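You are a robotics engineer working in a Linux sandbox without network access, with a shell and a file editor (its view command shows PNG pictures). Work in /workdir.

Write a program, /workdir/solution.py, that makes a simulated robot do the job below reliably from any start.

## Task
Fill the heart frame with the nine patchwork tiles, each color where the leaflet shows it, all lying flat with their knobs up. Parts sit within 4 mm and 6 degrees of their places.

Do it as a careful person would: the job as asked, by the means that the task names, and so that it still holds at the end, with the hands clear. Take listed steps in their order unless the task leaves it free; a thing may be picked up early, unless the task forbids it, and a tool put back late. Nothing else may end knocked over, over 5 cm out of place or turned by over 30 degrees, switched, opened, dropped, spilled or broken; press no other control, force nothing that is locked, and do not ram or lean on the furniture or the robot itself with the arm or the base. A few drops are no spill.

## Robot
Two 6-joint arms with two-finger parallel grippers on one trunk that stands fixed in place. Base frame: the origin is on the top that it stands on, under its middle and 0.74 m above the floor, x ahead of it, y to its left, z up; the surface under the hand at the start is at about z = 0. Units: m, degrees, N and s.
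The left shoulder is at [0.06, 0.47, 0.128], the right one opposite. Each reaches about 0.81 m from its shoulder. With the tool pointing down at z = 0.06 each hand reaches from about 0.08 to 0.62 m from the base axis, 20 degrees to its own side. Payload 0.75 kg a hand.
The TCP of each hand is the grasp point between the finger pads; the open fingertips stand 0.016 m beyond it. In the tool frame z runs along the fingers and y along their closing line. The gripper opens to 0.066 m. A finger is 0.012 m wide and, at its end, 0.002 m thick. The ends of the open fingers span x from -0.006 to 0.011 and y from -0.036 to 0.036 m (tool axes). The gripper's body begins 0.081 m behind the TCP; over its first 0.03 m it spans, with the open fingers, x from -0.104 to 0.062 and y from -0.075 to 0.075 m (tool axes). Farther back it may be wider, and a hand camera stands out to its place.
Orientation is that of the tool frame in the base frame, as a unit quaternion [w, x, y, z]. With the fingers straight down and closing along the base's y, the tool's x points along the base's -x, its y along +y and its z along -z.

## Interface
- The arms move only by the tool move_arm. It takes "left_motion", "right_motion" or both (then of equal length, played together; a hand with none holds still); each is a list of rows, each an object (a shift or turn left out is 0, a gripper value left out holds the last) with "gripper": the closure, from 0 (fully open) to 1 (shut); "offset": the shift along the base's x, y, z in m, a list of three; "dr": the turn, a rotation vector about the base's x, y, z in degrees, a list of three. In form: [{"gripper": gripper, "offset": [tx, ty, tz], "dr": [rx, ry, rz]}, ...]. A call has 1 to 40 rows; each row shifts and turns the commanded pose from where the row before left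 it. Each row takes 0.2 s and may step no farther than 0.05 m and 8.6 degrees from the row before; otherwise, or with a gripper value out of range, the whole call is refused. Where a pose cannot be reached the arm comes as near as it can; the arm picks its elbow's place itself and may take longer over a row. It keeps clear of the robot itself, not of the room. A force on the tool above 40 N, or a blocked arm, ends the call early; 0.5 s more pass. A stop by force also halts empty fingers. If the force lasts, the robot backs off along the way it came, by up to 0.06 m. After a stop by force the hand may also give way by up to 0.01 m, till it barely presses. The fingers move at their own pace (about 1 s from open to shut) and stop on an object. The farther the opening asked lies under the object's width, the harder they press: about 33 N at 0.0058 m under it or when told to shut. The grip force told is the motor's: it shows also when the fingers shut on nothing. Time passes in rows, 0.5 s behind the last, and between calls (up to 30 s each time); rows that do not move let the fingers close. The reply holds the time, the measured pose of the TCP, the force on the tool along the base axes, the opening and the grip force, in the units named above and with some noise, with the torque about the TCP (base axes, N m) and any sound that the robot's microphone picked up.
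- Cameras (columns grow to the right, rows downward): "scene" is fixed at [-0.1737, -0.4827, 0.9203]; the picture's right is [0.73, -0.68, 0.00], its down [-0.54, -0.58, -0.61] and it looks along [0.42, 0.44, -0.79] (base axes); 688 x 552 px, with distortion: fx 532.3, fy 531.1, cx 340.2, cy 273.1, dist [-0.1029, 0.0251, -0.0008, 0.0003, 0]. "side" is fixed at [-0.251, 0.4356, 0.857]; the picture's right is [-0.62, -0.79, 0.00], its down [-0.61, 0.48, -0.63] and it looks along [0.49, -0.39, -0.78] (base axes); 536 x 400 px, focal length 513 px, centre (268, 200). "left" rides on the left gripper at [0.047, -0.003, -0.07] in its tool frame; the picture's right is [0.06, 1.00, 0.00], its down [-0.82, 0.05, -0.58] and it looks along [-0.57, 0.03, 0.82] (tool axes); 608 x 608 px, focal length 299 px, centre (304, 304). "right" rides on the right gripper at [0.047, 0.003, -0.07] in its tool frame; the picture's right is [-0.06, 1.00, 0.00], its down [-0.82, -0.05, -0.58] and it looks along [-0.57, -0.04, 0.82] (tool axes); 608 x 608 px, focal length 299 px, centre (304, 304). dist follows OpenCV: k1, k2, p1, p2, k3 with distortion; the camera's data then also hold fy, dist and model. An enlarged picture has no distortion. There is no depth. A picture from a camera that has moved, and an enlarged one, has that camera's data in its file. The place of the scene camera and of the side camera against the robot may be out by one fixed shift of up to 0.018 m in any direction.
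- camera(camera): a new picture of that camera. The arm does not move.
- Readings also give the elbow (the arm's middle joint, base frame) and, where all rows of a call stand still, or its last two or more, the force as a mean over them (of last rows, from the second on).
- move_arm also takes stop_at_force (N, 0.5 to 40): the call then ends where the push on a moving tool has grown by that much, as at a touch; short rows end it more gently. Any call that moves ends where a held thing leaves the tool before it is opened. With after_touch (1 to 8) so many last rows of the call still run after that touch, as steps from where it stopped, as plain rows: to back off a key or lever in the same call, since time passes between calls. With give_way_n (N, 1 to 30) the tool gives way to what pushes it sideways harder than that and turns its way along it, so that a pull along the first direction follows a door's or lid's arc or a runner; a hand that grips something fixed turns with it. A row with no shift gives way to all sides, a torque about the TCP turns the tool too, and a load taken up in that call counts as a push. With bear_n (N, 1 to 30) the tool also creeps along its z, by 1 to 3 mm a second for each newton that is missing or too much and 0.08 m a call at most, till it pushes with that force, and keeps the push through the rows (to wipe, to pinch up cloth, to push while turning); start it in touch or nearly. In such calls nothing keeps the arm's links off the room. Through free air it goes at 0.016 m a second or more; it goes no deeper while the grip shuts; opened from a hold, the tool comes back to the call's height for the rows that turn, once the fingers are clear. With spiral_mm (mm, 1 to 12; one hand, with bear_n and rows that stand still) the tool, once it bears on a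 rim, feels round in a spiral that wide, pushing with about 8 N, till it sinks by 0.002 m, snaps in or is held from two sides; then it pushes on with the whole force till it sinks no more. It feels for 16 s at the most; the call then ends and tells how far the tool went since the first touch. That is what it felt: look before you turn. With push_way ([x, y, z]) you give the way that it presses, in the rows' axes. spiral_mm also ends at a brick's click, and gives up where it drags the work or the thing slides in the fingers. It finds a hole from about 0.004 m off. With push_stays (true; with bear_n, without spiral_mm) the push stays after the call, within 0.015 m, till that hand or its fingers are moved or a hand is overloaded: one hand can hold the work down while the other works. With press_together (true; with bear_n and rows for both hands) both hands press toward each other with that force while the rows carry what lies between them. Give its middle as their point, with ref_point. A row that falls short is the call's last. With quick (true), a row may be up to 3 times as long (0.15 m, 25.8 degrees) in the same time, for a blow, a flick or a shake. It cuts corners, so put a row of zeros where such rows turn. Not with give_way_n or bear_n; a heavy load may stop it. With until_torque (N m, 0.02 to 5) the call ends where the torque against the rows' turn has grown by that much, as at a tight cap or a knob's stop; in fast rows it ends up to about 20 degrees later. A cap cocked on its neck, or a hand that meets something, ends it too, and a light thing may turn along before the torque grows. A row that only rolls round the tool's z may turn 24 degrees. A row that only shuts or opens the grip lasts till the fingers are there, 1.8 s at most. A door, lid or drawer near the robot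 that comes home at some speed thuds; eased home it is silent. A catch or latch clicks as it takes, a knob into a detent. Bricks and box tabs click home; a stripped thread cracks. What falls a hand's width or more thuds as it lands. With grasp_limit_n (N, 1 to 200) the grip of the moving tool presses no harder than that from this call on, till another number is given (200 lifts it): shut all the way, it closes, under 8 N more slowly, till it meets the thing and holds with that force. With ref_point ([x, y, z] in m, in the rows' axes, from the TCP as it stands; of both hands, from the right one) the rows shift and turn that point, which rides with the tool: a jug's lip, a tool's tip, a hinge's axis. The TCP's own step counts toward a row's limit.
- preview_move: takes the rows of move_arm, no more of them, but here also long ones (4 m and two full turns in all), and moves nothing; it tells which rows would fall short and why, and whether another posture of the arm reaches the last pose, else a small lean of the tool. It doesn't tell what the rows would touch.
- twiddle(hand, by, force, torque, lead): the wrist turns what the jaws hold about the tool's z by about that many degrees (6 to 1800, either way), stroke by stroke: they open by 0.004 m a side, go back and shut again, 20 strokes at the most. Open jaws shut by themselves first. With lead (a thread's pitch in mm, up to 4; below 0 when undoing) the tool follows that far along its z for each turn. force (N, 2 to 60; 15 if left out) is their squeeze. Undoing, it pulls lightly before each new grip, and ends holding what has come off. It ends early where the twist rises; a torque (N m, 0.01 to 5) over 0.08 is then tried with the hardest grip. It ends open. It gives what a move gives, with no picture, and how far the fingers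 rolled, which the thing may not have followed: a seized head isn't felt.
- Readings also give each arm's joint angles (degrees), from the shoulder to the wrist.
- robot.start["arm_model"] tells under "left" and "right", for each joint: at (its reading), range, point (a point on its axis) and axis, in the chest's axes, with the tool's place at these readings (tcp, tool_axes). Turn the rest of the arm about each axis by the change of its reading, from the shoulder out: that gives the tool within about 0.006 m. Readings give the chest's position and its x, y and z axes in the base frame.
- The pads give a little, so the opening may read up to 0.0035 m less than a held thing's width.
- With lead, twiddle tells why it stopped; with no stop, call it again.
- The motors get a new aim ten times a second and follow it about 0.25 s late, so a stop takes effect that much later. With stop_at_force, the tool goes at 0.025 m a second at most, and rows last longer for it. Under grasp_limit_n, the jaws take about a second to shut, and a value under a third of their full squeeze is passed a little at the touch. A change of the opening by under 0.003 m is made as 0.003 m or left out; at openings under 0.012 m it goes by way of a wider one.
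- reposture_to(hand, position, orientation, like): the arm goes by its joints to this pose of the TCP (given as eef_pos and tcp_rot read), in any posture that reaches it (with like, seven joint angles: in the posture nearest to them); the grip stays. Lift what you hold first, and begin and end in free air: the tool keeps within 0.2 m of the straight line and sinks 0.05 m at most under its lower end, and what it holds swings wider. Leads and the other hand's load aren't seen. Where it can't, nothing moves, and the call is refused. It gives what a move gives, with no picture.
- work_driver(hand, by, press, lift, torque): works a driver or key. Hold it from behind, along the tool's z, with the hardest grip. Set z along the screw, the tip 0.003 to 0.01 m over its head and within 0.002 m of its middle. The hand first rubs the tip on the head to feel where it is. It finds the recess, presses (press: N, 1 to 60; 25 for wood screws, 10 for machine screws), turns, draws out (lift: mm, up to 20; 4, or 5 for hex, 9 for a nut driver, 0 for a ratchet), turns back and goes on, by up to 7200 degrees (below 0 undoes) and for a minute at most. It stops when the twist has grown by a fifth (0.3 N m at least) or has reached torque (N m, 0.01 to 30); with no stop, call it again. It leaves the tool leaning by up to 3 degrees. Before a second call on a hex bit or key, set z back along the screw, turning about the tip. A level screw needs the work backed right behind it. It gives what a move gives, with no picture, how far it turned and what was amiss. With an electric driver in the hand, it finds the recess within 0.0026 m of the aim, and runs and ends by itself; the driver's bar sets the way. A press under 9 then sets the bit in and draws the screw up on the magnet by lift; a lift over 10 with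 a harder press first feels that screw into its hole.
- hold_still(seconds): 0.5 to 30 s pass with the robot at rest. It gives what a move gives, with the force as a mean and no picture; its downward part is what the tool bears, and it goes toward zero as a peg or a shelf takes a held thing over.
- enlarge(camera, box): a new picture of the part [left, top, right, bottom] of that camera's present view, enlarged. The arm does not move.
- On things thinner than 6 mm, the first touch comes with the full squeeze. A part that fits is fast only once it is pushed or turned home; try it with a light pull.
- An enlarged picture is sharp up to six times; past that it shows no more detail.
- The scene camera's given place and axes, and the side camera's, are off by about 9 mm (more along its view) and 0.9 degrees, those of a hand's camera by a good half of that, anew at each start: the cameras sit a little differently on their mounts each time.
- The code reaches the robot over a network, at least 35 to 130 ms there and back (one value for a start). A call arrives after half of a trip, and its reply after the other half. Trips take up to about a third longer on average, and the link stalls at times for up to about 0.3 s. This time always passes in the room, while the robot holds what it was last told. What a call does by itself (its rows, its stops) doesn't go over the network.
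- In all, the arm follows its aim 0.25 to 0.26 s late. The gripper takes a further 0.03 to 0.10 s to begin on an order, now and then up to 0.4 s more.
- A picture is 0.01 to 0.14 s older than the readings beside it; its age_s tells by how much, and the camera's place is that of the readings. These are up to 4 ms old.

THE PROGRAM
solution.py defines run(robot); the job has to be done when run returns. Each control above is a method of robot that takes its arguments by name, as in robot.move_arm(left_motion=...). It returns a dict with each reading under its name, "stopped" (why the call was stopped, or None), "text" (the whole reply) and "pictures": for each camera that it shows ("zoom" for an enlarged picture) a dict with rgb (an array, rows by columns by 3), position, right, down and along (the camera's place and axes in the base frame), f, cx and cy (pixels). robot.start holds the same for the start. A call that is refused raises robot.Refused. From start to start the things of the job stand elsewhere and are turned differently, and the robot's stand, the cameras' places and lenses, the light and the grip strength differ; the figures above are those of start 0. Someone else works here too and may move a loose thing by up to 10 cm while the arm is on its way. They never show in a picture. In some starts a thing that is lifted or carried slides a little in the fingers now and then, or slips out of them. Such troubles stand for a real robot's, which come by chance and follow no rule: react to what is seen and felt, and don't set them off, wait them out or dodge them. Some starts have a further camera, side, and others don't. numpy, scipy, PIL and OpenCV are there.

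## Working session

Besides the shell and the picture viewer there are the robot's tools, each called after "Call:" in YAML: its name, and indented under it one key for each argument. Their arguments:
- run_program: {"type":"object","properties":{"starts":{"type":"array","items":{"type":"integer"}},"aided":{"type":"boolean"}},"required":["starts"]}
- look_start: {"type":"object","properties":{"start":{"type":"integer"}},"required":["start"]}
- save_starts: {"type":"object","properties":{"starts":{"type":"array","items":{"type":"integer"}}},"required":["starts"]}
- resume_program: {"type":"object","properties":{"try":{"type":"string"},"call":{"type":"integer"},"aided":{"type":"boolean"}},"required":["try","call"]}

Start 0 reads:
t: 0.0
left_eef_pos: [0.3425, 0.2387, 0.225]
left_tcp_rot: [-0.007, 0.001, 1.0, 0.006]
left_ft_force: [0.2, -0.8, 0.2]
left_ft_torque: [-0.01, -0.06, 0.01]
left_grip_width: 0.066
left_grip_force: 0.0
left_joint angles: [39.3, 1.8, 0.0, 88.4, 0.0, 90.8, 39.2]
left_elbow: [0.113, 0.4259, 0.426]
right_eef_pos: [0.2885, -0.0212, 0.2623]
right_tcp_rot: [-0.002, -0.002, 1.0, -0.003]
right_ft_force: [0.6, 0.7, 0.3]
right_ft_torque: [-0.01, 0.01, 0.0]
right_grip_width: 0.066
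right_grip_force: 0.0
right_joint angles: [63.0, 43.9, 0.0, 14.1, 0.0, 122.5, 62.8]
right_elbow: [0.1739, -0.246, 0.303]
chest position: [0.0, -0.0001, 0.1279]
chest axes: [[1.0, 0.0003, 0.0], [-0.0003, 1.0, 0.0], [0.0, 0.0, 1.0]]
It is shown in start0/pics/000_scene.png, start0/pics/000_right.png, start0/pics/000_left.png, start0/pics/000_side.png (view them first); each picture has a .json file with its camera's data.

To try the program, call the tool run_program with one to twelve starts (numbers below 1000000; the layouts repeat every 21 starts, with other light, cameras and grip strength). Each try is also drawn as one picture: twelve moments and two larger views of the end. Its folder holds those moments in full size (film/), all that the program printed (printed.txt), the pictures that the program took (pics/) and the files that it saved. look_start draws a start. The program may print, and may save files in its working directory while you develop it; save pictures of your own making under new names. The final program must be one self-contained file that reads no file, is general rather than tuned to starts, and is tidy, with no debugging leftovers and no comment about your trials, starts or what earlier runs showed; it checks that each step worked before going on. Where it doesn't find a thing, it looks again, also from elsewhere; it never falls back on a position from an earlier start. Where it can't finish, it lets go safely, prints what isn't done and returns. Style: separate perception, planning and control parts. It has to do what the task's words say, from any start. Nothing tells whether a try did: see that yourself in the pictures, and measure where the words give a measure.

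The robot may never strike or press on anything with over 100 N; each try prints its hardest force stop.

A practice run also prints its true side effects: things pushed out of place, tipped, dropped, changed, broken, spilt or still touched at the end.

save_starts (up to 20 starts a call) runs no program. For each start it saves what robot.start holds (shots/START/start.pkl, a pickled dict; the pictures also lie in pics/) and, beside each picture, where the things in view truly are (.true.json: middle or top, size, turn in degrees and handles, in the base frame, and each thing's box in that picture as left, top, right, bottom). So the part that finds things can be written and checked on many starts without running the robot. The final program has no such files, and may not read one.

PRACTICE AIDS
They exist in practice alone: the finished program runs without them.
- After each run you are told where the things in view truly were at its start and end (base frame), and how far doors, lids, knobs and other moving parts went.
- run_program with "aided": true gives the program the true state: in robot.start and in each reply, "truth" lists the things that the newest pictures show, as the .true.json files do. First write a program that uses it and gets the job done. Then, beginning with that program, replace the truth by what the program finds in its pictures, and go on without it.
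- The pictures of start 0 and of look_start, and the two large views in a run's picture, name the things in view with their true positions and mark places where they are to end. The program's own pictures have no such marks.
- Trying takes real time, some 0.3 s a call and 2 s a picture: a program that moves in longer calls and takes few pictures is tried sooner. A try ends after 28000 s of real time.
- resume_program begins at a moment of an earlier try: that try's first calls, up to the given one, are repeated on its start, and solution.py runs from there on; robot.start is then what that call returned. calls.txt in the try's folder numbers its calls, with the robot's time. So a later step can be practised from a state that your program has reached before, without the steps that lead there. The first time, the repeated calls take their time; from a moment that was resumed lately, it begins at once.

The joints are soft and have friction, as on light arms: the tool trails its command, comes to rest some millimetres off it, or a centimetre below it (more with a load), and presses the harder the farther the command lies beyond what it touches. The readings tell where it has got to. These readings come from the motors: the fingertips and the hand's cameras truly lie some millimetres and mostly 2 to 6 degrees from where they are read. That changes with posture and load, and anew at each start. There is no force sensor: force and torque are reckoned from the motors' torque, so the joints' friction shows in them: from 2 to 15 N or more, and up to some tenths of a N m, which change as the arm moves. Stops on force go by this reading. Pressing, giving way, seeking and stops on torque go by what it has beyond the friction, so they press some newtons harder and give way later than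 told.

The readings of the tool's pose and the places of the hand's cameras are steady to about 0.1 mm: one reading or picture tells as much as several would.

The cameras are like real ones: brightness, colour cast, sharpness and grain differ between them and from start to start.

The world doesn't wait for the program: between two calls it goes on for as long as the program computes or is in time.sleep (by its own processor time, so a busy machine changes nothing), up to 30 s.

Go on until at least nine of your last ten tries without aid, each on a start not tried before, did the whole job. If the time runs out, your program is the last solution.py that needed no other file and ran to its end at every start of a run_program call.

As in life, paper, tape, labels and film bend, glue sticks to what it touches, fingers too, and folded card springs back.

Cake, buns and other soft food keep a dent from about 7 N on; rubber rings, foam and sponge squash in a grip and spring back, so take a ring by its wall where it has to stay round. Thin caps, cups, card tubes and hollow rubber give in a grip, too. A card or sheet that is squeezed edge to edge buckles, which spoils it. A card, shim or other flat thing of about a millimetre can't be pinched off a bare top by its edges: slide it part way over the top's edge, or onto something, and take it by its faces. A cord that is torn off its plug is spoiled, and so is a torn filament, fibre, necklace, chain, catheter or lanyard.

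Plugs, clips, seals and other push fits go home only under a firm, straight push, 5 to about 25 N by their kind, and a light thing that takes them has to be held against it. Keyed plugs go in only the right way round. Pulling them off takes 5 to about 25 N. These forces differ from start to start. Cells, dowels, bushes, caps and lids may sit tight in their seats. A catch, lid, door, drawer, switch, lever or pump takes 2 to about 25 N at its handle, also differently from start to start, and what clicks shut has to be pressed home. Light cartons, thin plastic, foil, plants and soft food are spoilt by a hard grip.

```bash
cd /workdir; ls -laR . | head -100; nproc; free -g; python3 -c "import numpy, scipy, cv2, PIL; print(numpy.__version__, scipy.__version__, cv2.__version__, PIL.__version__)"; python3 --version
```

```text
.:
total 16
drwxr-xr-x  4 agent agent 4096 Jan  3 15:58 .
drwxr-xr-x 22 root  root  4096 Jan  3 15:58 ..
drwxr-xr-x  2 agent agent 4096 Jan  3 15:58 pics
drwxr-xr-x  3 agent agent 4096 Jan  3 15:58 start0

./pics:
total 8
drwxr-xr-x 2 agent agent 4096 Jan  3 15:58 .
drwxr-xr-x 4 agent agent 4096 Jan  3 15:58 ..

./start0:
total 12
drwxr-xr-x 3 agent agent 4096 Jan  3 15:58 .
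drwxr-xr-x 4 agent agent 4096 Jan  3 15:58 ..
drwxr-xr-x 2 agent agent 4096 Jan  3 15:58 pics

./start0/pics:
total 1972
drwxr-xr-x 2 agent agent   4096 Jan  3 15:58 .
drwxr-xr-x 3 agent agent   4096 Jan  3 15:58 ..
-rw-r--r-- 1 agent agent    198 Jan  1  1970 000_left.json
-rw-r--r-- 1 agent agent 520348 Jan  1  1970 000_left.png
-rw-r--r-- 1 agent agent    199 Jan  1  1970 000_right.json
-rw-r--r-- 1 agent agent 536221 Jan  1  1970 000_right.png
-rw-r--r-- 1 agent agent    278 Jan  1  1970 000_scene.json
-rw-r--r-- 1 agent agent 585481 Jan  1  1970 000_scene.png
-rw-r--r-- 1 agent agent    196 Jan  1  1970 000_side.json
-rw-r--r-- 1 agent agent 345501 Jan  1  1970 000_side.png
2
               total        used        free      shared  buff/cache   available
Mem:               3           0           3           0           0           3
Swap:              0           0           0
2.3.5 1.16.1 4.12.0 12.3.0
Python 3.13.15
```

View /workdir/start0/pics/000_scene.png

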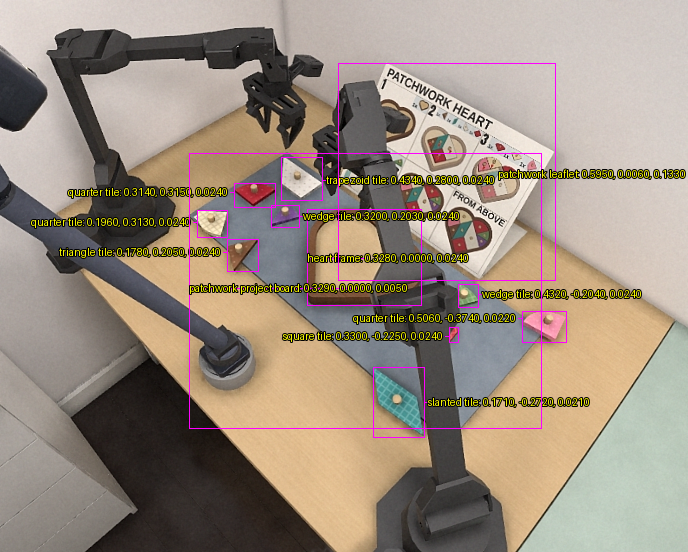

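View /workdir/start0/pics/000_right.png

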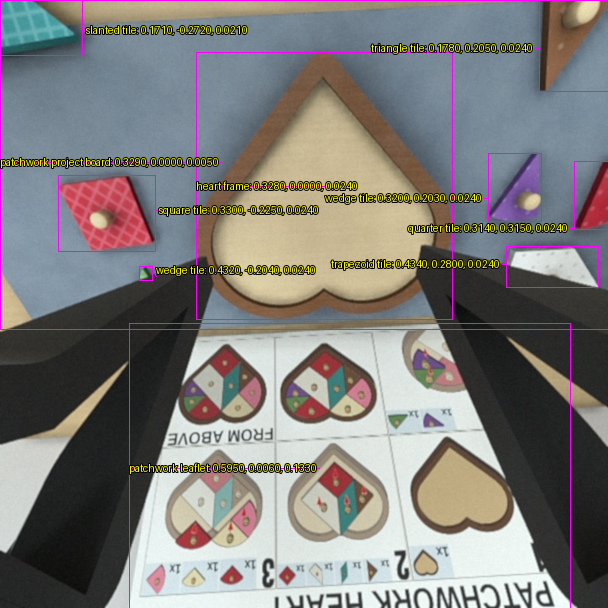

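View /workdir/start0/pics/000_left.png

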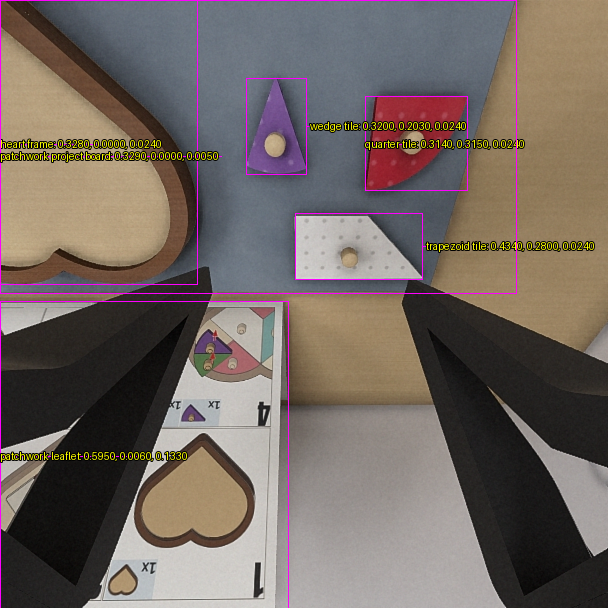

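View /workdir/start0/pics/000_side.png

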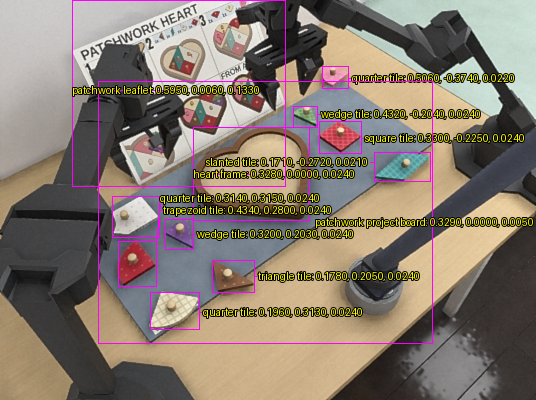

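Call:
save_starts:
  starts: [0,1,2,3,4,5,6,7,8,9,10,11,12,13,14,15,16,17,18,19]

```text
shots/0: start.pkl, pics/000_scene.true.json, pics/000_right.true.json, pics/000_left.true.json, pics/000_side.true.json
shots/1: start.pkl, pics/000_scene.true.json, pics/000_right.true.json, pics/000_left.true.json, pics/000_side.true.json
shots/2: start.pkl, pics/000_scene.true.json, pics/000_right.true.json, pics/000_left.true.json, pics/000_side.true.json
shots/3: start.pkl, pics/000_scene.true.json, pics/000_right.true.json, pics/000_left.true.json, pics/000_side.true.json
shots/4: start.pkl, pics/000_scene.true.json, pics/000_right.true.json, pics/000_left.true.json, pics/000_side.true.json
shots/5: start.pkl, pics/000_scene.true.json, pics/000_right.true.json, pics/000_left.true.json, pics/000_side.true.json
shots/6: start.pkl, pics/000_scene.true.json, pics/000_right.true.json, pics/000_left.true.json, pics/000_side.true.json
shots/7: start.pkl, pics/000_scene.true.json, pics/000_right.true.json, pics/000_left.true.json, pics/000_side.true.json
shots/8: start.pkl, pics/000_scene.true.json, pics/000_right.true.json, pics/000_left.true.json, pics/000_side.true.json
shots/9: start.pkl, pics/000_scene.true.json, pics/000_right.true.json, pics/000_left.true.json, pics/000_side.true.json
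shots/10: start.pkl, pics/000_scene.true.json, pics/000_right.true.json, pics/000_left.true.json, pics/000_side.true.json
shots/11: start.pkl, pics/000_scene.true.json, pics/000_right.true.json, pics/000_left.true.json, pics/000_side.true.json
shots/12: start.pkl, pics/000_scene.true.json, pics/000_right.true.json, pics/000_left.true.json, pics/000_side.true.json
shots/13: start.pkl, pics/000_scene.true.json, pics/000_right.true.json, pics/000_left.true.json, pics/000_side.true.json
shots/14: start.pkl, pics/000_scene.true.json, pics/000_right.true.json, pics/000_left.true.json, pics/000_side.true.json
shots/15: start.pkl, pics/000_scene.true.json, pics/000_right.true.json, pics/000_left.true.json, pics/000_side.true.json
shots/16: start.pkl, pics/000_scene.true.json, pics/000_right.true.json, pics/000_left.true.json, pics/000_side.true.json
shots/17: start.pkl, pics/000_scene.true.json, pics/000_right.true.json, pics/000_left.true.json, pics/000_side.true.json
shots/18: start.pkl, pics/000_scene.true.json, pics/000_right.true.json, pics/000_left.true.json, pics/000_side.true.json
shots/19: start.pkl, pics/000_scene.true.json, pics/000_right.true.json, pics/000_left.true.json, pics/000_side.true.json
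```

```bash
cd /workdir; cat start0/pics/*.json; ls -R shots | head -40
```

```text
{"position": [0.2965, 0.2366, 0.2952], "right": [-0.0581, 0.9982, 0.0114], "down": [0.8235, 0.0414, 0.5657], "along": [0.5643, 0.0423, -0.8244], "f": 298.6, "cx": 304.0, "cy": 304.0, "age_s": 0.037}{"position": [0.2423, -0.0182, 0.3333], "right": [0.0568, 0.9984, -0.0092], "down": [0.8176, -0.0411, 0.5744], "along": [0.573, -0.0402, -0.8185], "f": 298.6, "cx": 304.0, "cy": 304.0, "age_s": 0.04}{"position": [-0.1737, -0.4827, 0.9203], "right": [0.729, -0.6845, 0.0], "down": [-0.5423, -0.5776, -0.6101], "along": [0.4176, 0.4448, -0.7923], "f": 532.3, "cx": 340.2, "cy": 273.1, "fy": 531.1, "dist": [-0.1029, 0.0251, -0.0008, 0.0003, 0], "model": "radial", "age_s": 0.069}{"position": [-0.251, 0.4356, 0.857], "right": [-0.6153, -0.7883, 0.0], "down": [-0.6141, 0.4794, -0.627], "along": [0.4942, -0.3858, -0.779], "f": 513.0, "cx": 268.0, "cy": 200.0, "age_s": 0.053}shots:
0
1
10
11
12
13
14
15
16
17
18
19
2
3
4
5
6
7
8
9

shots/0:
pics
start.pkl

shots/0/pics:
000_left.json
000_left.png
000_left.true.json
000_right.json
000_right.png
000_right.true.json
000_scene.json
000_scene.png
000_scene.true.json
000_side.json
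000_side.png
000_side.true.json
```

```bash
cd /workdir; cat shots/0/pics/000_scene.true.json; echo; python3 - <<'E'
import pickle
d=pickle.load(open('shots/0/start.pkl','rb'))
def show(x,ind=0):
    if isinstance(x,dict):
        for k,v in x.items():
            if isinstance(v,dict):
                print(' '*ind+str(k)+':'); show(v,ind+2)
            elif hasattr(v,'shape') and v.size>20: print(' '*ind,k,v.shape,v.dtype)
            else: print(' '*ind,k,repr(v))
show(d)
E
```

```text
{"time_s": 0.0, "things": [{"name": "heart frame", "centre": [0.328, 0.0, 0.024], "size": [0.27, 0.25, 0.029], "yaw": -89.0, "tilt": 0, "foot_top_z": [0.009, 0.038], "box": [307, 209, 421, 305]}, {"name": "square tile", "centre": [0.33, -0.225, 0.024], "size": [0.097, 0.097, 0.029], "yaw": -130.0, "tilt": 0, "foot_top_z": [0.009, 0.038], "box": [449, 327, 458, 342]}, {"name": "trapezoid tile", "centre": [0.434, 0.28, 0.024], "size": [0.097, 0.145, 0.029], "yaw": -44.0, "tilt": 0, "foot_top_z": [0.009, 0.038], "box": [281, 157, 322, 200]}, {"name": "slanted tile", "centre": [0.171, -0.272, 0.021], "size": [0.048, 0.143, 0.029], "yaw": 7.0, "tilt": 17, "foot_top_z": [-0.002, 0.044], "box": [373, 367, 424, 437]}, {"name": "triangle tile", "centre": [0.178, 0.205, 0.024], "size": [0.048, 0.094, 0.029], "yaw": -71.0, "tilt": 0, "foot_top_z": [0.009, 0.038], "box": [227, 239, 258, 271]}, {"name": "quarter tile", "centre": [0.506, -0.374, 0.022], "size": [0.068, 0.097, 0.029], "yaw": -123.0, "tilt": 9, "foot_top_z": [-0.002, 0.045], "box": [522, 311, 566, 342]}, {"name": "quarter tile", "centre": [0.196, 0.313, 0.024], "size": [0.097, 0.068, 0.029], "yaw": 87.0, "tilt": 0, "foot_top_z": [0.009, 0.038], "box": [197, 210, 227, 237]}, {"name": "quarter tile", "centre": [0.314, 0.315, 0.024], "size":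 [0.097, 0.068, 0.029], "yaw": -44.0, "tilt": 0, "foot_top_z": [0.009, 0.038], "box": [234, 183, 275, 207]}, {"name": "wedge tile", "centre": [0.432, -0.204, 0.024], "size": [0.067, 0.048, 0.029], "yaw": -29.0, "tilt": 0, "foot_top_z": [0.009, 0.038], "box": [458, 284, 478, 307]}, {"name": "wedge tile", "centre": [0.32, 0.203, 0.024], "size": [0.066, 0.048, 0.029], "yaw": 21.0, "tilt": 0, "foot_top_z": [0.009, 0.038], "box": [271, 205, 299, 227]}, {"name": "patchwork project board", "centre": [0.329, 0.0, 0.005], "size": [0.76, 0.31, 0.009], "yaw": -89.0, "tilt": 0, "foot_top_z": [0.0, 0.009], "box": [189, 153, 541, 428]}, {"name": "patchwork leaflet", "centre": [0.595, 0.006, 0.133], "size": [0.42, 0.193, 0.265], "yaw": -89.0, "tilt": 0, "foot_top_z": [0.0, 0.265], "box": [338, 63, 555, 280]}]}
 stopped None
 text 't: 0.0\nleft_eef_pos: [0.3425, 0.2387, 0.225]\nleft_tcp_rot: [-0.007, 0.001, 1.0, 0.006]\nleft_ft_force: [0.2, -0.8, 0.2]\nleft_ft_torque: [-0.01, -0.06, 0.01]\nleft_grip_width: 0.066\nleft_grip_force: 0.0\nleft_joint angles: [39.3, 1.8, 0.0, 88.4, 0.0, 90.8, 39.2]\nleft_elbow: [0.113, 0.4259, 0.426]\nright_eef_pos: [0.2885, -0.0212, 0.2623]\nright_tcp_rot: [-0.002, -0.002, 1.0, -0.003]\nright_ft_force: [0.6, 0.7, 0.3]\nright_ft_torque: [-0.01, 0.01, 0.0]\nright_grip_width: 0.066\nright_grip_force: 0.0\nright_joint angles: [63.0, 43.9, 0.0, 14.1, 0.0, 122.5, 62.8]\nright_elbow: [0.1739, -0.246, 0.303]\nchest position: [0.0, -0.0001, 0.1279]\nchest axes: [[1.0, 0.0003, 0.0], [-0.0003, 1.0, 0.0], [0.0, 0.0, 1.0]]'
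 t 0.0
 left_eef_pos [0.3425, 0.2387, 0.225]
 left_tcp_rot [-0.007, 0.001, 1.0, 0.006]
 left_ft_force [0.2, -0.8, 0.2]
 left_ft_torque [-0.01, -0.06, 0.01]
 left_grip_width 0.066
 left_grip_force 0.0
 left_joint angles [39.3, 1.8, 0.0, 88.4, 0.0, 90.8, 39.2]
 left_elbow [0.113, 0.4259, 0.426]
 right_eef_pos [0.2885, -0.0212, 0.2623]
 right_tcp_rot [-0.002, -0.002, 1.0, -0.003]
 right_ft_force [0.6, 0.7, 0.3]
 right_ft_torque [-0.01, 0.01, 0.0]
 right_grip_width 0.066
 right_grip_force 0.0
 right_joint angles [63.0, 43.9, 0.0, 14.1, 0.0, 122.5, 62.8]
 right_elbow [0.1739, -0.246, 0.303]
 chest position [0.0, -0.0001, 0.1279]
 chest axes [[1.0, 0.0003, 0.0], [-0.0003, 1.0, 0.0], [0.0, 0.0, 1.0]]
pictures:
  scene:
     position array([-0.1737, -0.4827,  0.9203])
     right array([ 0.729 , -0.6845,  0.    ])
     down array([-0.5423, -0.5776, -0.6101])
     along array([ 0.4176,  0.4448, -0.7923])
     f 532.3
     cx 340.2
     cy 273.1
     fy 531.1
     dist array([-0.1029,  0.0251, -0.0008,  0.0003,  0.    ])
     model 'radial'
     age_s 0.069
     rgb (552, 688, 3) uint8
  right:
     position array([ 0.2423, -0.0182,  0.3333])
     right array([ 0.0568,  0.9984, -0.0092])
     down array([ 0.8176, -0.0411,  0.5744])
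     along array([ 0.573 , -0.0402, -0.8185])
     f 298.6
     cx 304.0
     cy 304.0
     age_s 0.04
     rgb (608, 608, 3) uint8
  left:
     position array([0.2965, 0.2366, 0.2952])
     right array([-0.0581,  0.9982,  0.0114])
     down array([0.8235, 0.0414, 0.5657])
     along array([ 0.5643,  0.0423, -0.8244])
     f 298.6
     cx 304.0
     cy 304.0
     age_s 0.037
     rgb (608, 608, 3) uint8
  side:
     position array([-0.251 ,  0.4356,  0.857 ])
     right array([-0.6153, -0.7883,  0.    ])
     down array([-0.6141,  0.4794, -0.627 ])
     along array([ 0.4942, -0.3858, -0.779 ])
     f 513.0
     cx 268.0
     cy 200.0
     age_s 0.053
     rgb (400, 536, 3) uint8
arm_model:
  left:
     at [39.31, 1.82, 0.0, 88.4, -0.02, 90.84, 39.16]
     range [[-175.0, 175.0], [-104.0, 70.0], [0.0, 0.0], [2.0, 178.0], [-175.0, 175.0], [-105.0, 126.0], [-175.0, 175.0]]
     point [[0.06, 0.47, -0.048], [0.06, 0.47, 0.0], [0.06, 0.47, 0.0], [0.1134, 0.4262, 0.298], [0.2682, 0.2995, 0.2972], [0.3455, 0.2362, 0.2968], [0.3441, 0.2374, 0.1921]]
     axis [[0.0, 0.0, -1.0], [0.6336, 0.7737, 0.0], [0.0, 0.0, 0.0], [0.6336, 0.7737, 0.0], [-0.7737, 0.6336, 0.0039], [0.6336, 0.7737, 0.0004], [0.0141, -0.012, 0.9998]]
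     slides [False, False, False, False, False, False, False]
     tcp [0.3428, 0.2386, 0.0971]
     tool_axes [[-0.9999, 0.0018, 0.0133], [0.002, 0.9999, 0.012], [-0.0133, 0.012, -0.9998]]
  right:
     at [63.03, 43.86, 0.0, 14.15, -0.01, 122.48, 62.82]
     range [[-175.0, 175.0], [-104.0, 70.0], [0.0, 0.0], [2.0, 178.0], [-175.0, 175.0], [-105.0, 126.0], [-175.0, 175.0]]
     point [[0.06, -0.47, -0.048], [0.06, -0.47, 0.0], [0.06, -0.47, 0.0], [0.1738, -0.2465, 0.1751], [0.2507, -0.0953, 0.281], [0.2892, -0.0197, 0.334], [0.2888, -0.0205, 0.2293]]
     axis [[0.0, 0.0, 1.0], [-0.8912, 0.4536, 0.0], [0.0, 0.0, 0.0], [-0.8912, 0.4536, 0.0], [0.3847, 0.7558, 0.5298], [-0.8912, 0.4537, -0.0002], [-0.0037, -0.0076, -1.0]]
     slides [False, False, False, False, False, False, False]
     tcp [0.2885, -0.0212, 0.1343]
     tool_axes [[-1.0, -0.0026, 0.0029], [-0.0026, 1.0, -0.0076], [-0.0029, -0.0076, -1.0]]
```

```bash
cd /workdir; mkdir -p tmp; python3 - <<'E'
from PIL import Image
import os
for name,rng in (('a',range(0,10)),('b',range(10,20))):
    W=Image.new('RGB',(688*4//2*1+0,552*3//2*1),'white')
    W=Image.new('RGB',(460*4,370*3),'white')
    for i,s in enumerate(rng):
        im=Image.open(f'shots/{s}/pics/000_scene.png').resize((460,370))
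        W.paste(im,((i%4)*460,(i//4)*370))
    W.save(f'tmp/scene_{name}.png')
E
```

```text
(no output)
```

View /workdir/tmp/scene_a.png

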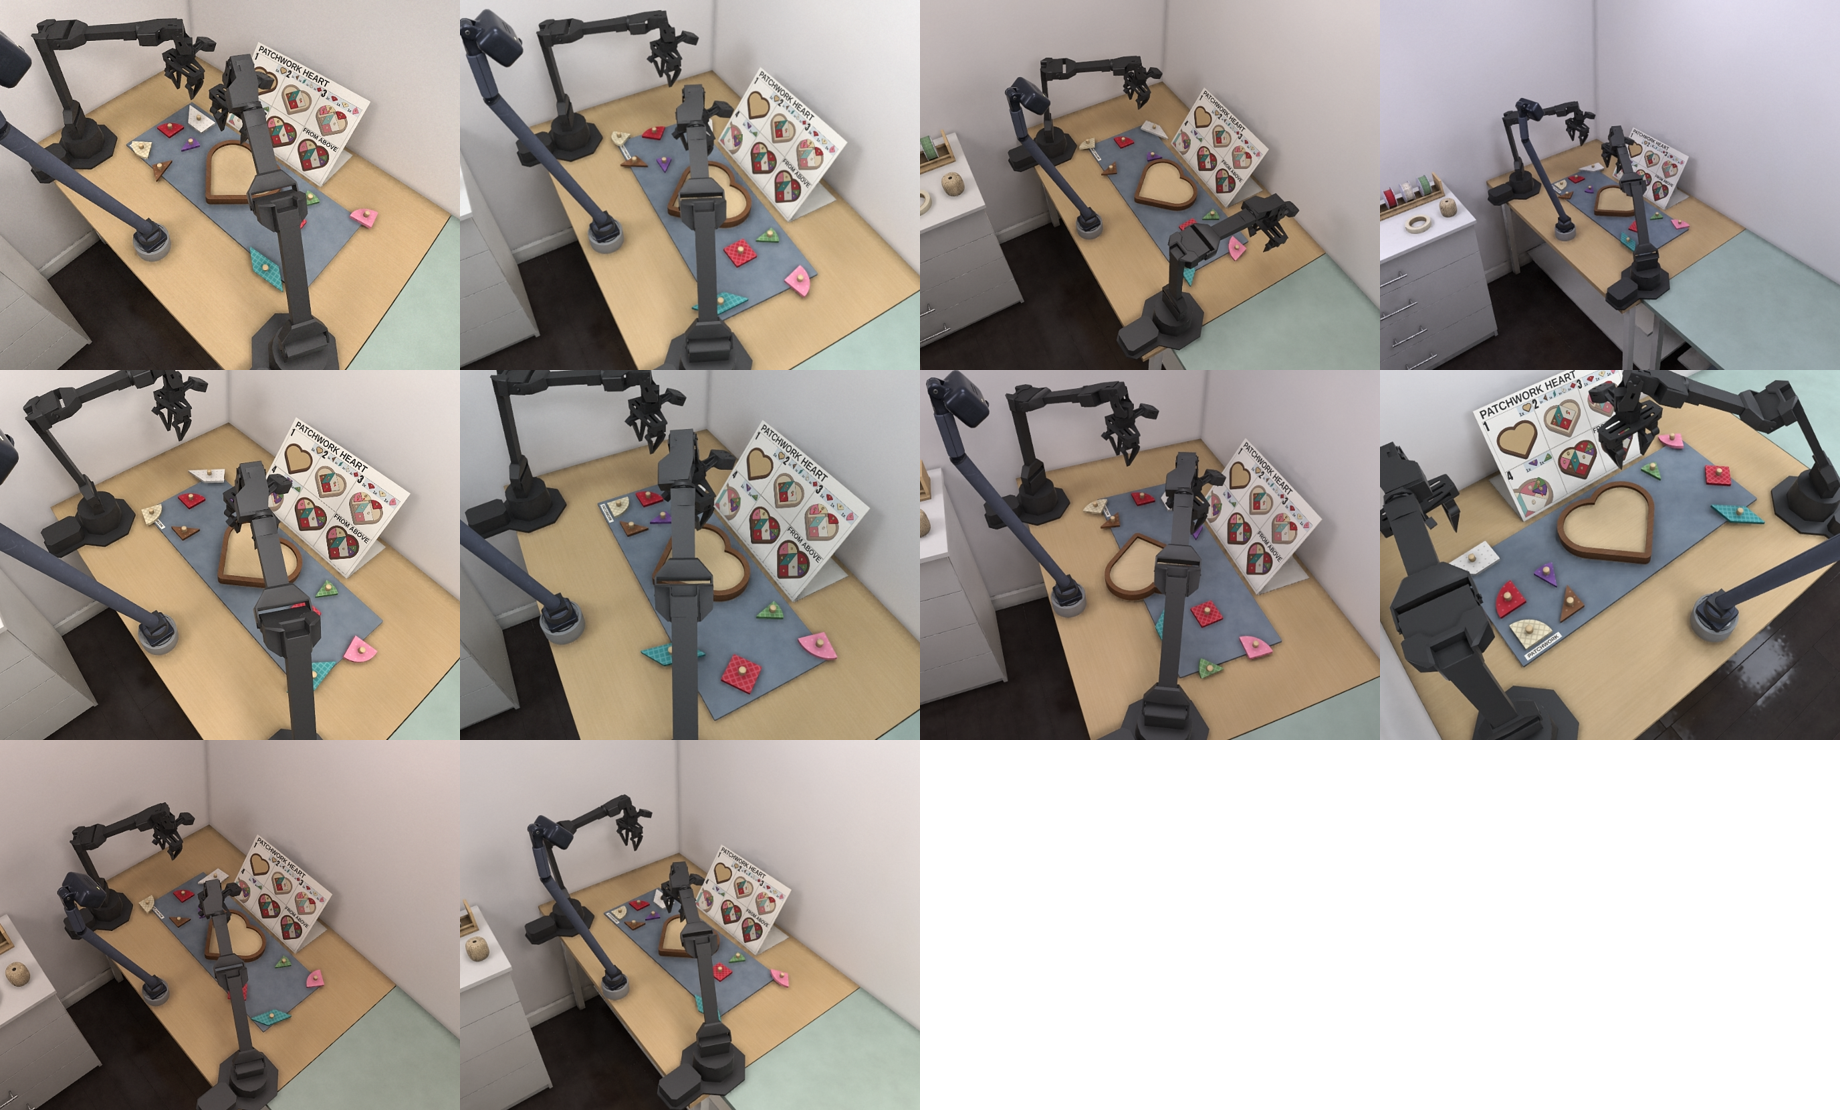

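View /workdir/tmp/scene_b.png

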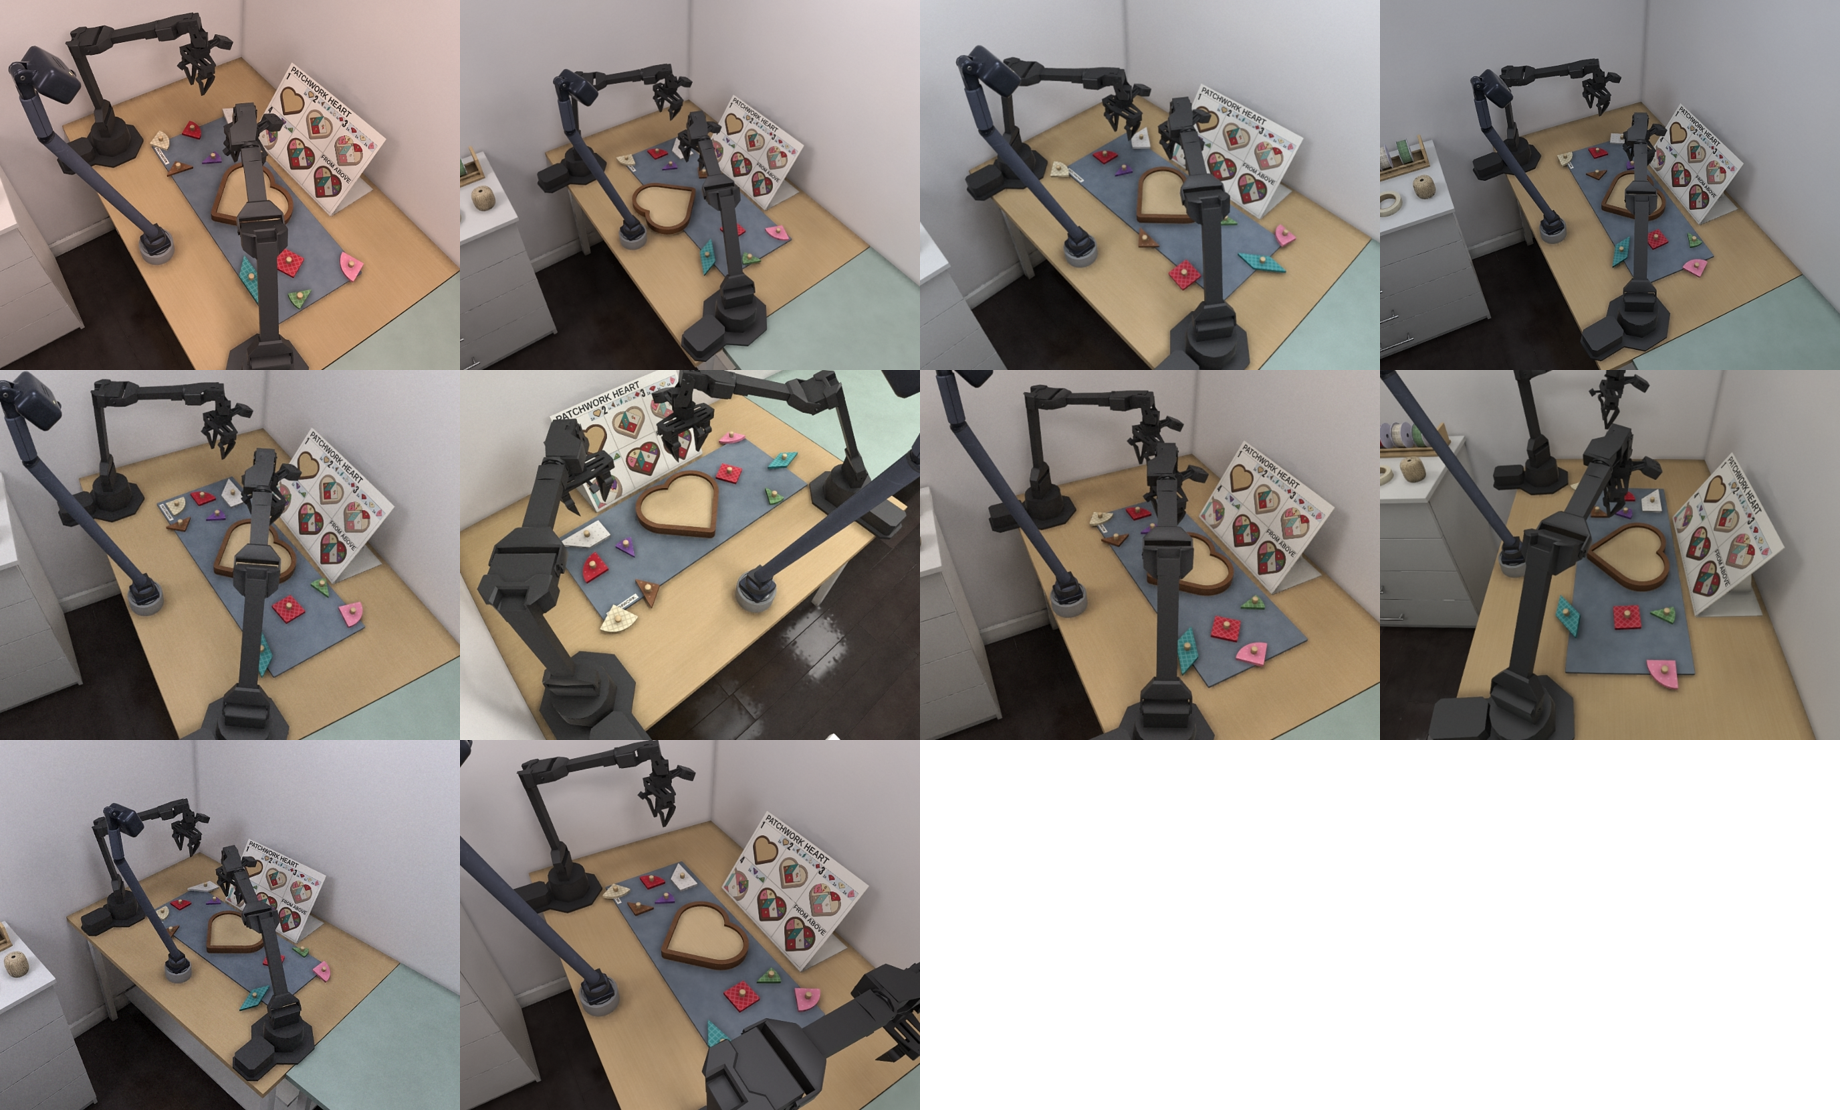

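Call:
look_start:
  start: 1

```text
t: 0.0
left_eef_pos: [0.3772, 0.3219, 0.2512]
left_tcp_rot: [-0.006, 0.001, 1.0, 0.003]
left_ft_force: [-0.8, 0.3, 0.2]
left_ft_torque: [-0.03, -0.01, 0.01]
left_grip_width: 0.0659
left_grip_force: 0.1
left_joint angles: [25.1, -1.1, 0.0, 86.9, -0.1, 95.1, 25.0]
left_elbow: [0.1091, 0.447, 0.4288]
right_eef_pos: [0.289, -0.0109, 0.2244]
right_tcp_rot: [-0.004, -0.002, 1.0, -0.007]
right_ft_force: [-0.1, -1.1, -0.6]
right_ft_torque: [0.03, -0.02, 0.0]
right_grip_width: 0.0659
right_grip_force: 0.1
right_joint angles: [63.5, 38.3, 0.0, 32.8, 0.1, 109.9, 63.3]
right_elbow: [0.1639, -0.262, 0.3271]
chest position: [-0.0, -0.0001, 0.1282]
chest axes: [[1.0, 0.0001, 0.0], [-0.0001, 1.0, 0.0], [0.0, 0.0, 1.0]]
pictures: runs/002_start1/pics/000_scene.png, runs/002_start1/pics/000_right.png, runs/002_start1/pics/000_left.png, runs/002_start1/pics/000_side.png
```

```bash
cd /workdir; python3 - <<'E'
import json,glob,pickle
for s in range(20):
    th={}
    for f in glob.glob(f'shots/{s}/pics/*.true.json'):
        for t in json.load(open(f))['things']:
            th[(t['name'],tuple(t['centre']))]=t
    d=pickle.load(open(f'shots/{s}/start.pkl','rb'))
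    print('START',s,list(d['pictures']),d['left_eef_pos'],d['right_eef_pos'],d['arm_model']['left']['point'][1],d['chest position'],'f',d['pictures']['left']['f'],d['pictures']['right']['f'],d['pictures']['left']['rgb'].shape)
    print('   '+' | '.join(f"{k[0].split()[-2 if 'tile' in k[0] else -1][:5]} {t['centre'][0]:.3f},{t['centre'][1]:.3f},{t['centre'][2]:.3f} y{t['yaw']:.0f}"+(f" T{t['tilt']}" if t['tilt'] else '') for k,t in sorted(th.items())))
E
```

```text
START 0 ['scene', 'right', 'left', 'side'] [0.3425, 0.2387, 0.225] [0.2885, -0.0212, 0.2623] [0.06, 0.47, 0.0] [0.0, -0.0001, 0.1279] f 298.6 298.6 (608, 608, 3)
   frame 0.328,0.000,0.024 y-89 | leafl 0.595,0.006,0.133 y-89 | board 0.329,0.000,0.005 y-89 | quart 0.196,0.313,0.024 y87 | quart 0.314,0.315,0.024 y-44 | quart 0.506,-0.374,0.022 y-123 T9 | slant 0.171,-0.272,0.021 y7 T17 | squar 0.330,-0.225,0.024 y-130 | trape 0.434,0.280,0.024 y-44 | trian 0.178,0.205,0.024 y-71 | wedge 0.320,0.203,0.024 y21 | wedge 0.432,-0.204,0.024 y-29
START 1 ['scene', 'right', 'left', 'side'] [0.3772, 0.3219, 0.2512] [0.289, -0.0109, 0.2244] [0.06, 0.47, 0.0] [-0.0, -0.0001, 0.1282] f 298.6 298.6 (608, 608, 3)
   frame 0.325,-0.014,0.024 y-93 | leafl 0.604,-0.007,0.133 y-92 | board 0.326,-0.015,0.005 y-93 | quart 0.218,0.388,0.021 y83 T8 | quart 0.332,0.339,0.024 y2 | quart 0.390,-0.392,0.024 y148 | slant 0.174,-0.346,0.024 y-92 | squar 0.308,-0.239,0.024 y-134 | trape 0.502,0.315,0.023 y149 T10 | trian 0.209,0.249,0.024 y-123 | wedge 0.296,0.183,0.024 y88 | wedge 0.412,-0.225,0.024 y-33
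START 2 ['scene', 'right', 'left', 'side'] [0.4052, 0.3219, 0.2256] [0.3948, -0.4705, 0.2029] [0.06, 0.47, 0.0] [-0.0, -0.0, 0.128] f 298.6 298.6 (608, 608, 3)
   frame 0.337,0.011,0.024 y-92 | leafl 0.614,0.003,0.133 y-93 | board 0.338,0.011,0.005 y-92 | quart 0.209,0.400,0.023 y18 T15 | quart 0.342,0.326,0.024 y-47 | quart 0.419,-0.380,0.022 y-30 T13 | slant 0.209,-0.341,0.024 y-5 | squar 0.326,-0.214,0.024 y-133 | trape 0.499,0.324,0.025 y171 T12 | trian 0.219,0.205,0.024 y111 | wedge 0.415,0.189,0.024 y165 | wedge 0.429,-0.198,0.024 y-32
START 3 ['scene', 'right', 'left', 'side'] [0.3105, 0.2802, 0.2843] [0.2875, -0.0277, 0.2675] [0.06, 0.47, 0.0] [-0.0, 0.0003, 0.128] f 298.6 298.6 (608, 608, 3)
   frame 0.320,0.007,0.024 y-92 | leafl 0.598,0.012,0.133 y-93 | board 0.321,0.007,0.005 y-92 | quart 0.228,0.341,0.024 y-137 | quart 0.326,0.323,0.024 y-47 | quart 0.442,-0.331,0.024 y-160 | slant 0.172,-0.251,0.024 y178 | squar 0.283,-0.206,0.024 y154 | trape 0.482,0.366,0.024 y34 | trian 0.191,0.225,0.024 y81 | wedge 0.315,0.201,0.024 y-125 | wedge 0.411,-0.202,0.024 y-32
START 4 ['scene', 'right', 'left', 'side'] [0.3431, 0.4066, 0.2697] [0.2892, -0.0072, 0.2236] [0.06, 0.47, 0.0] [0.0001, -0.0001, 0.1279] f 298.6 298.6 (608, 608, 3)
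   frame 0.350,0.040,0.024 y-89 | leafl 0.628,0.031,0.133 y-89 | board 0.351,0.040,0.005 y-89 | quart 0.202,0.392,0.024 y-150 | quart 0.341,0.355,0.024 y-44 | quart 0.392,-0.350,0.022 y61 T11 | slant 0.243,-0.325,0.024 y100 | squar 0.349,-0.185,0.024 y-130 | trape 0.477,0.432,0.022 y5 T7 | trian 0.243,0.248,0.024 y46 | wedge 0.452,-0.165,0.024 y-29 | wedge 0.464,0.284,0.024 y-85
START 5 ['scene', 'right', 'left', 'side'] [0.3981, 0.29, 0.2255] [0.3513, -0.0332, 0.2229] [0.06, 0.47, 0.0] [-0.0, -0.0, 0.1279] f 298.6 298.6 (608, 608, 3)
   frame 0.370,-0.015,0.024 y-95 | leafl 0.636,-0.037,0.133 y-95 | board 0.370,-0.015,0.005 y-95 | quart 0.294,0.322,0.024 y-140 | quart 0.390,0.300,0.024 y-50 | quart 0.490,-0.367,0.024 y27 | slant 0.186,-0.204,0.022 y-109 T7 | squar 0.291,-0.328,0.024 y165 | trape 0.537,0.279,0.024 y-3 | trian 0.283,0.203,0.024 y40 | wedge 0.384,0.188,0.024 y15 | wedge 0.451,-0.228,0.024 y-35
START 6 ['scene', 'right', 'left', 'side'] [0.2869, 0.2074, 0.3099] [0.3487, -0.0511, 0.2248] [0.06, 0.47, 0.0] [-0.0001, 0.0002, 0.128] f 298.6 298.6 (608, 608, 3)
   frame 0.264,0.023,0.024 y167 | leafl 0.631,-0.031,0.133 y-97 | board 0.366,0.000,0.005 y-97 | quart 0.234,0.348,0.021 y2 T8 | quart 0.387,-0.382,0.024 y-146 | quart 0.396,0.314,0.024 y-52 | slant 0.204,-0.223,0.024 y174 | squar 0.335,-0.223,0.024 y-138 | trape 0.511,0.263,0.024 y-52 | trian 0.258,0.245,0.024 y116 | wedge 0.243,-0.385,0.017 y135 T27 | wedge 0.493,0.079,0.024 y83
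START 7 ['scene', 'right', 'left', 'side'] [0.4261, 0.3891, 0.2255] [0.3499, -0.046, 0.2241] [0.06, 0.47, 0.0] [-0.0001, 0.0001, 0.1281] f 298.6 298.6 (608, 608, 3)
   frame 0.329,0.006,0.024 y-91 | leafl 0.599,-0.042,0.133 y-92 | board 0.330,0.006,0.005 y-91 | quart 0.232,0.338,0.024 y-136 | quart 0.330,0.321,0.024 y-46 | quart 0.481,-0.352,0.023 y-84 T11 | slant 0.162,-0.278,0.023 y141 T8 | squar 0.292,-0.343,0.024 y-179 | trape 0.493,0.335,0.024 y-44 | trian 0.229,0.218,0.024 y44 | wedge 0.331,0.209,0.024 y19 | wedge 0.424,-0.202,0.024 y-31
START 8 ['scene', 'right', 'left', 'side'] [0.2992, 0.2932, 0.3482] [0.2887, 0.0032, 0.2233] [0.06, 0.47, 0.0] [-0.0001, -0.0001, 0.128] f 298.6 298.6 (608, 608, 3)
   frame 0.367,0.008,0.024 y-90 | leafl 0.635,0.010,0.133 y-90 | board 0.368,0.008,0.005 y-90 | quart 0.207,0.389,0.024 y-135 | quart 0.359,0.323,0.024 y-45 | quart 0.514,-0.346,0.024 y-77 | slant 0.274,-0.351,0.024 y73 | squar 0.247,-0.189,0.024 y90 | trape 0.538,0.336,0.021 y55 T7 | trian 0.261,0.217,0.024 y45 | wedge 0.363,0.201,0.024 y-76 | wedge 0.468,-0.197,0.024 y-30
START 9 ['scene', 'right', 'left', 'side'] [0.3849, 0.4272, 0.2852] [0.2886, -0.0145, 0.2236] [0.06, 0.47, 0.0] [-0.0, 0.0001, 0.1278] f 298.6 298.6 (608, 608, 3)
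   frame 0.356,0.037,0.024 y-90 | leafl 0.639,-0.004,0.133 y-94 | board 0.356,0.037,0.005 y-90 | quart 0.253,0.367,0.024 y-135 | quart 0.351,0.353,0.024 y-45 | quart 0.517,-0.359,0.020 y0 T15 | slant 0.195,-0.291,0.023 y15 T18 | squar 0.351,-0.188,0.024 y-131 | trape 0.471,0.315,0.024 y-45 | trian 0.252,0.247,0.024 y45 | wedge 0.354,0.241,0.024 y20 | wedge 0.454,-0.169,0.024 y-30
START 10 ['scene', 'right', 'left', 'side'] [0.3173, 0.2721, 0.2956] [0.2877, -0.0202, 0.2239] [0.06, 0.47, 0.0] [0.0, 0.0001, 0.1278] f 298.6 298.6 (608, 608, 3)
   frame 0.314,-0.002,0.024 y-92 | leafl 0.600,0.028,0.133 y-89 | board 0.315,-0.002,0.005 y-92 | quart 0.203,0.382,0.024 y-101 | quart 0.323,0.367,0.024 y-98 | quart 0.445,-0.356,0.024 y-23 | slant 0.176,-0.232,0.024 y179 | squar 0.296,-0.246,0.024 y161 | trape 0.481,0.348,0.024 y117 T9 | trian 0.203,0.244,0.024 y-99 | wedge 0.258,-0.359,0.024 y158 | wedge 0.318,0.202,0.024 y18
START 11 ['scene', 'right', 'left', 'side'] [0.3815, 0.2754, 0.2506] [0.2879, -0.0128, 0.2247] [0.06, 0.47, 0.0] [-0.0001, -0.0001, 0.1279] f 298.6 298.6 (608, 608, 3)
   frame 0.205,0.043,0.024 y85 | leafl 0.600,-0.017,0.133 y-96 | board 0.335,0.012,0.005 y-96 | quart 0.241,0.382,0.024 y114 | quart 0.362,0.326,0.024 y-51 | quart 0.431,-0.328,0.024 y18 | slant 0.147,-0.243,0.023 y-34 T9 | squar 0.306,-0.211,0.024 y-137 | trape 0.477,0.276,0.024 y-51 | trian 0.427,0.092,0.024 y9 | wedge 0.249,-0.354,0.024 y107 | wedge 0.353,0.215,0.024 y14
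START 12 ['scene', 'right', 'left', 'side'] [0.3162, 0.1564, 0.225] [0.3455, -0.074, 0.2243] [0.06, 0.47, 0.0] [0.0002, -0.0001, 0.1281] f 298.6 298.6 (608, 608, 3)
   frame 0.335,-0.027,0.024 y-90 | leafl 0.606,-0.082,0.133 y-90 | board 0.335,-0.027,0.005 y-90 | quart 0.156,0.352,0.020 y-92 T10 | quart 0.328,0.288,0.024 y-45 | quart 0.513,-0.396,0.019 y-54 T13 | slant 0.369,-0.405,0.024 y39 | squar 0.170,-0.273,0.022 y127 T11 | trape 0.509,0.265,0.021 y-82 T6 | trian 0.166,-0.102,0.020 y-3 T16 | wedge 0.332,0.177,0.024 y20 | wedge 0.410,-0.226,0.024 y94
START 13 ['scene', 'right', 'left', 'side'] [0.3709, 0.2879, 0.2668] [0.3508, -0.0374, 0.2238] [0.06, 0.47, 0.0] [0.0001, 0.0001, 0.128] f 298.6 298.6 (608, 608, 3)
   frame 0.340,-0.017,0.024 y-98 | leafl 0.614,-0.070,0.133 y-96 | board 0.341,-0.017,0.005 y-98 | quart 0.237,0.349,0.024 y-146 | quart 0.350,-0.424,0.020 y-108 T10 | quart 0.378,0.296,0.024 y-53 | slant 0.165,-0.218,0.024 y140 | squar 0.306,-0.239,0.024 y-139 | trape 0.519,0.310,0.024 y-172 | trian 0.303,0.170,0.024 y71 | wedge 0.428,-0.322,0.024 y-121 | wedge 0.472,0.150,0.024 y165
START 14 ['scene', 'right', 'left', 'side'] [0.3922, 0.2846, 0.2259] [0.3501, -0.0438, 0.224] [0.06, 0.47, 0.0] [-0.0001, 0.0001, 0.1279] f 298.6 298.6 (608, 608, 3)
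   frame 0.347,0.000,0.024 y-89 | leafl 0.627,-0.004,0.133 y-93 | board 0.348,0.000,0.005 y-89 | quart 0.238,0.328,0.024 y-134 | quart 0.337,0.315,0.024 y-44 | quart 0.495,-0.320,0.024 y121 | slant 0.206,-0.304,0.024 y170 | squar 0.346,-0.225,0.024 y-130 | trape 0.457,0.279,0.024 y-44 | trian 0.216,0.223,0.024 y94 | wedge 0.342,0.203,0.024 y21 | wedge 0.469,-0.206,0.024 y61
START 15 ['scene', 'right', 'left', 'side'] [0.3511, 0.2254, 0.2257] [0.3464, -0.0646, 0.2241] [0.06, 0.47, 0.0] [-0.0001, -0.0002, 0.128] f 298.6 298.6 (608, 608, 3)
   frame 0.328,-0.045,0.024 y-92 | leafl 0.595,-0.053,0.133 y-92 | board 0.329,-0.045,0.005 y-92 | quart 0.172,0.309,0.021 y72 T12 | quart 0.331,0.270,0.024 y-47 | quart 0.490,-0.391,0.020 y-31 T12 | slant 0.287,-0.441,0.022 y15 T6 | squar 0.357,-0.253,0.024 y-17 | trape 0.450,0.229,0.024 y-47 | trian 0.182,0.197,0.024 y80 | wedge 0.194,-0.294,0.024 y145 | wedge 0.331,0.158,0.024 y18
START 16 ['scene', 'right', 'left', 'side'] [0.3478, 0.2308, 0.2457] [0.2875, -0.0244, 0.2237] [0.06, 0.47, 0.0] [-0.0002, -0.0003, 0.1281] f 298.6 298.6 (608, 608, 3)
   frame 0.357,-0.017,0.024 y-88 | leafl 0.634,-0.004,0.133 y-90 | board 0.358,-0.017,0.005 y-88 | quart 0.216,0.336,0.024 y-168 | quart 0.343,0.298,0.024 y-43 | quart 0.361,-0.377,0.024 y-89 | slant 0.216,-0.288,0.024 y161 | squar 0.343,-0.271,0.024 y-86 | trape 0.464,0.264,0.024 y-43 | trian 0.221,0.188,0.024 y82 | wedge 0.349,0.186,0.024 y22 | wedge 0.461,-0.220,0.024 y-28
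START 17 ['scene', 'right', 'left', 'side'] [0.3037, 0.2877, 0.3231] [0.2892, -0.0129, 0.2252] [0.06, 0.47, 0.0] [-0.0001, -0.0, 0.1279] f 298.6 298.6 (608, 608, 3)
   frame 0.339,-0.003,0.024 y-96 | leafl 0.609,-0.033,0.133 y-95 | board 0.340,-0.003,0.005 y-96 | quart 0.216,0.396,0.022 y145 T9 | quart 0.368,0.311,0.024 y-51 | quart 0.382,-0.384,0.024 y38 | slant 0.152,-0.205,0.022 y34 T13 | squar 0.311,-0.226,0.024 y-137 | trape 0.483,0.261,0.024 y-51 | trian 0.258,0.217,0.024 y39 | wedge 0.359,0.200,0.024 y14 | wedge 0.415,-0.218,0.024 y-36
START 18 ['scene', 'right', 'left', 'side'] [0.3016, 0.2905, 0.2958] [0.2883, -0.0118, 0.2235] [0.06, 0.47, 0.0] [-0.0, 0.0, 0.1281] f 298.6 298.6 (608, 608, 3)
   frame 0.277,0.007,0.024 y-89 | leafl 0.545,0.009,0.133 y-89 | board 0.278,0.007,0.005 y-89 | quart 0.171,0.336,0.024 y-134 | quart 0.269,0.322,0.024 y-44 | quart 0.390,-0.376,0.023 y134 T12 | slant 0.113,-0.292,0.022 y-73 T6 | squar 0.305,-0.210,0.024 y70 | trape 0.449,0.366,0.021 y43 T8 | trian 0.121,0.212,0.024 y-64 | wedge 0.393,0.228,0.024 y5 | wedge 0.430,-0.249,0.024 y-94
START 19 ['scene', 'right', 'left', 'side'] [0.3542, 0.3357, 0.2798] [0.3952, -0.471, 0.2028] [0.06, 0.47, 0.0] [-0.0001, 0.0001, 0.1279] f 298.6 298.6 (608, 608, 3)
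   frame 0.331,0.049,0.024 y-89 | board 0.332,0.049,0.005 y-89 | quart 0.196,0.384,0.024 y172 | quart 0.321,0.364,0.024 y-44 | quart 0.476,-0.262,0.024 y103 | slant 0.209,-0.270,0.024 y14 | squar 0.330,-0.176,0.024 y-130 | trape 0.441,0.328,0.024 y-44 | trian 0.224,0.257,0.024 y46 | wedge 0.326,0.252,0.024 y21 | wedge 0.432,-0.156,0.024 y-29
```

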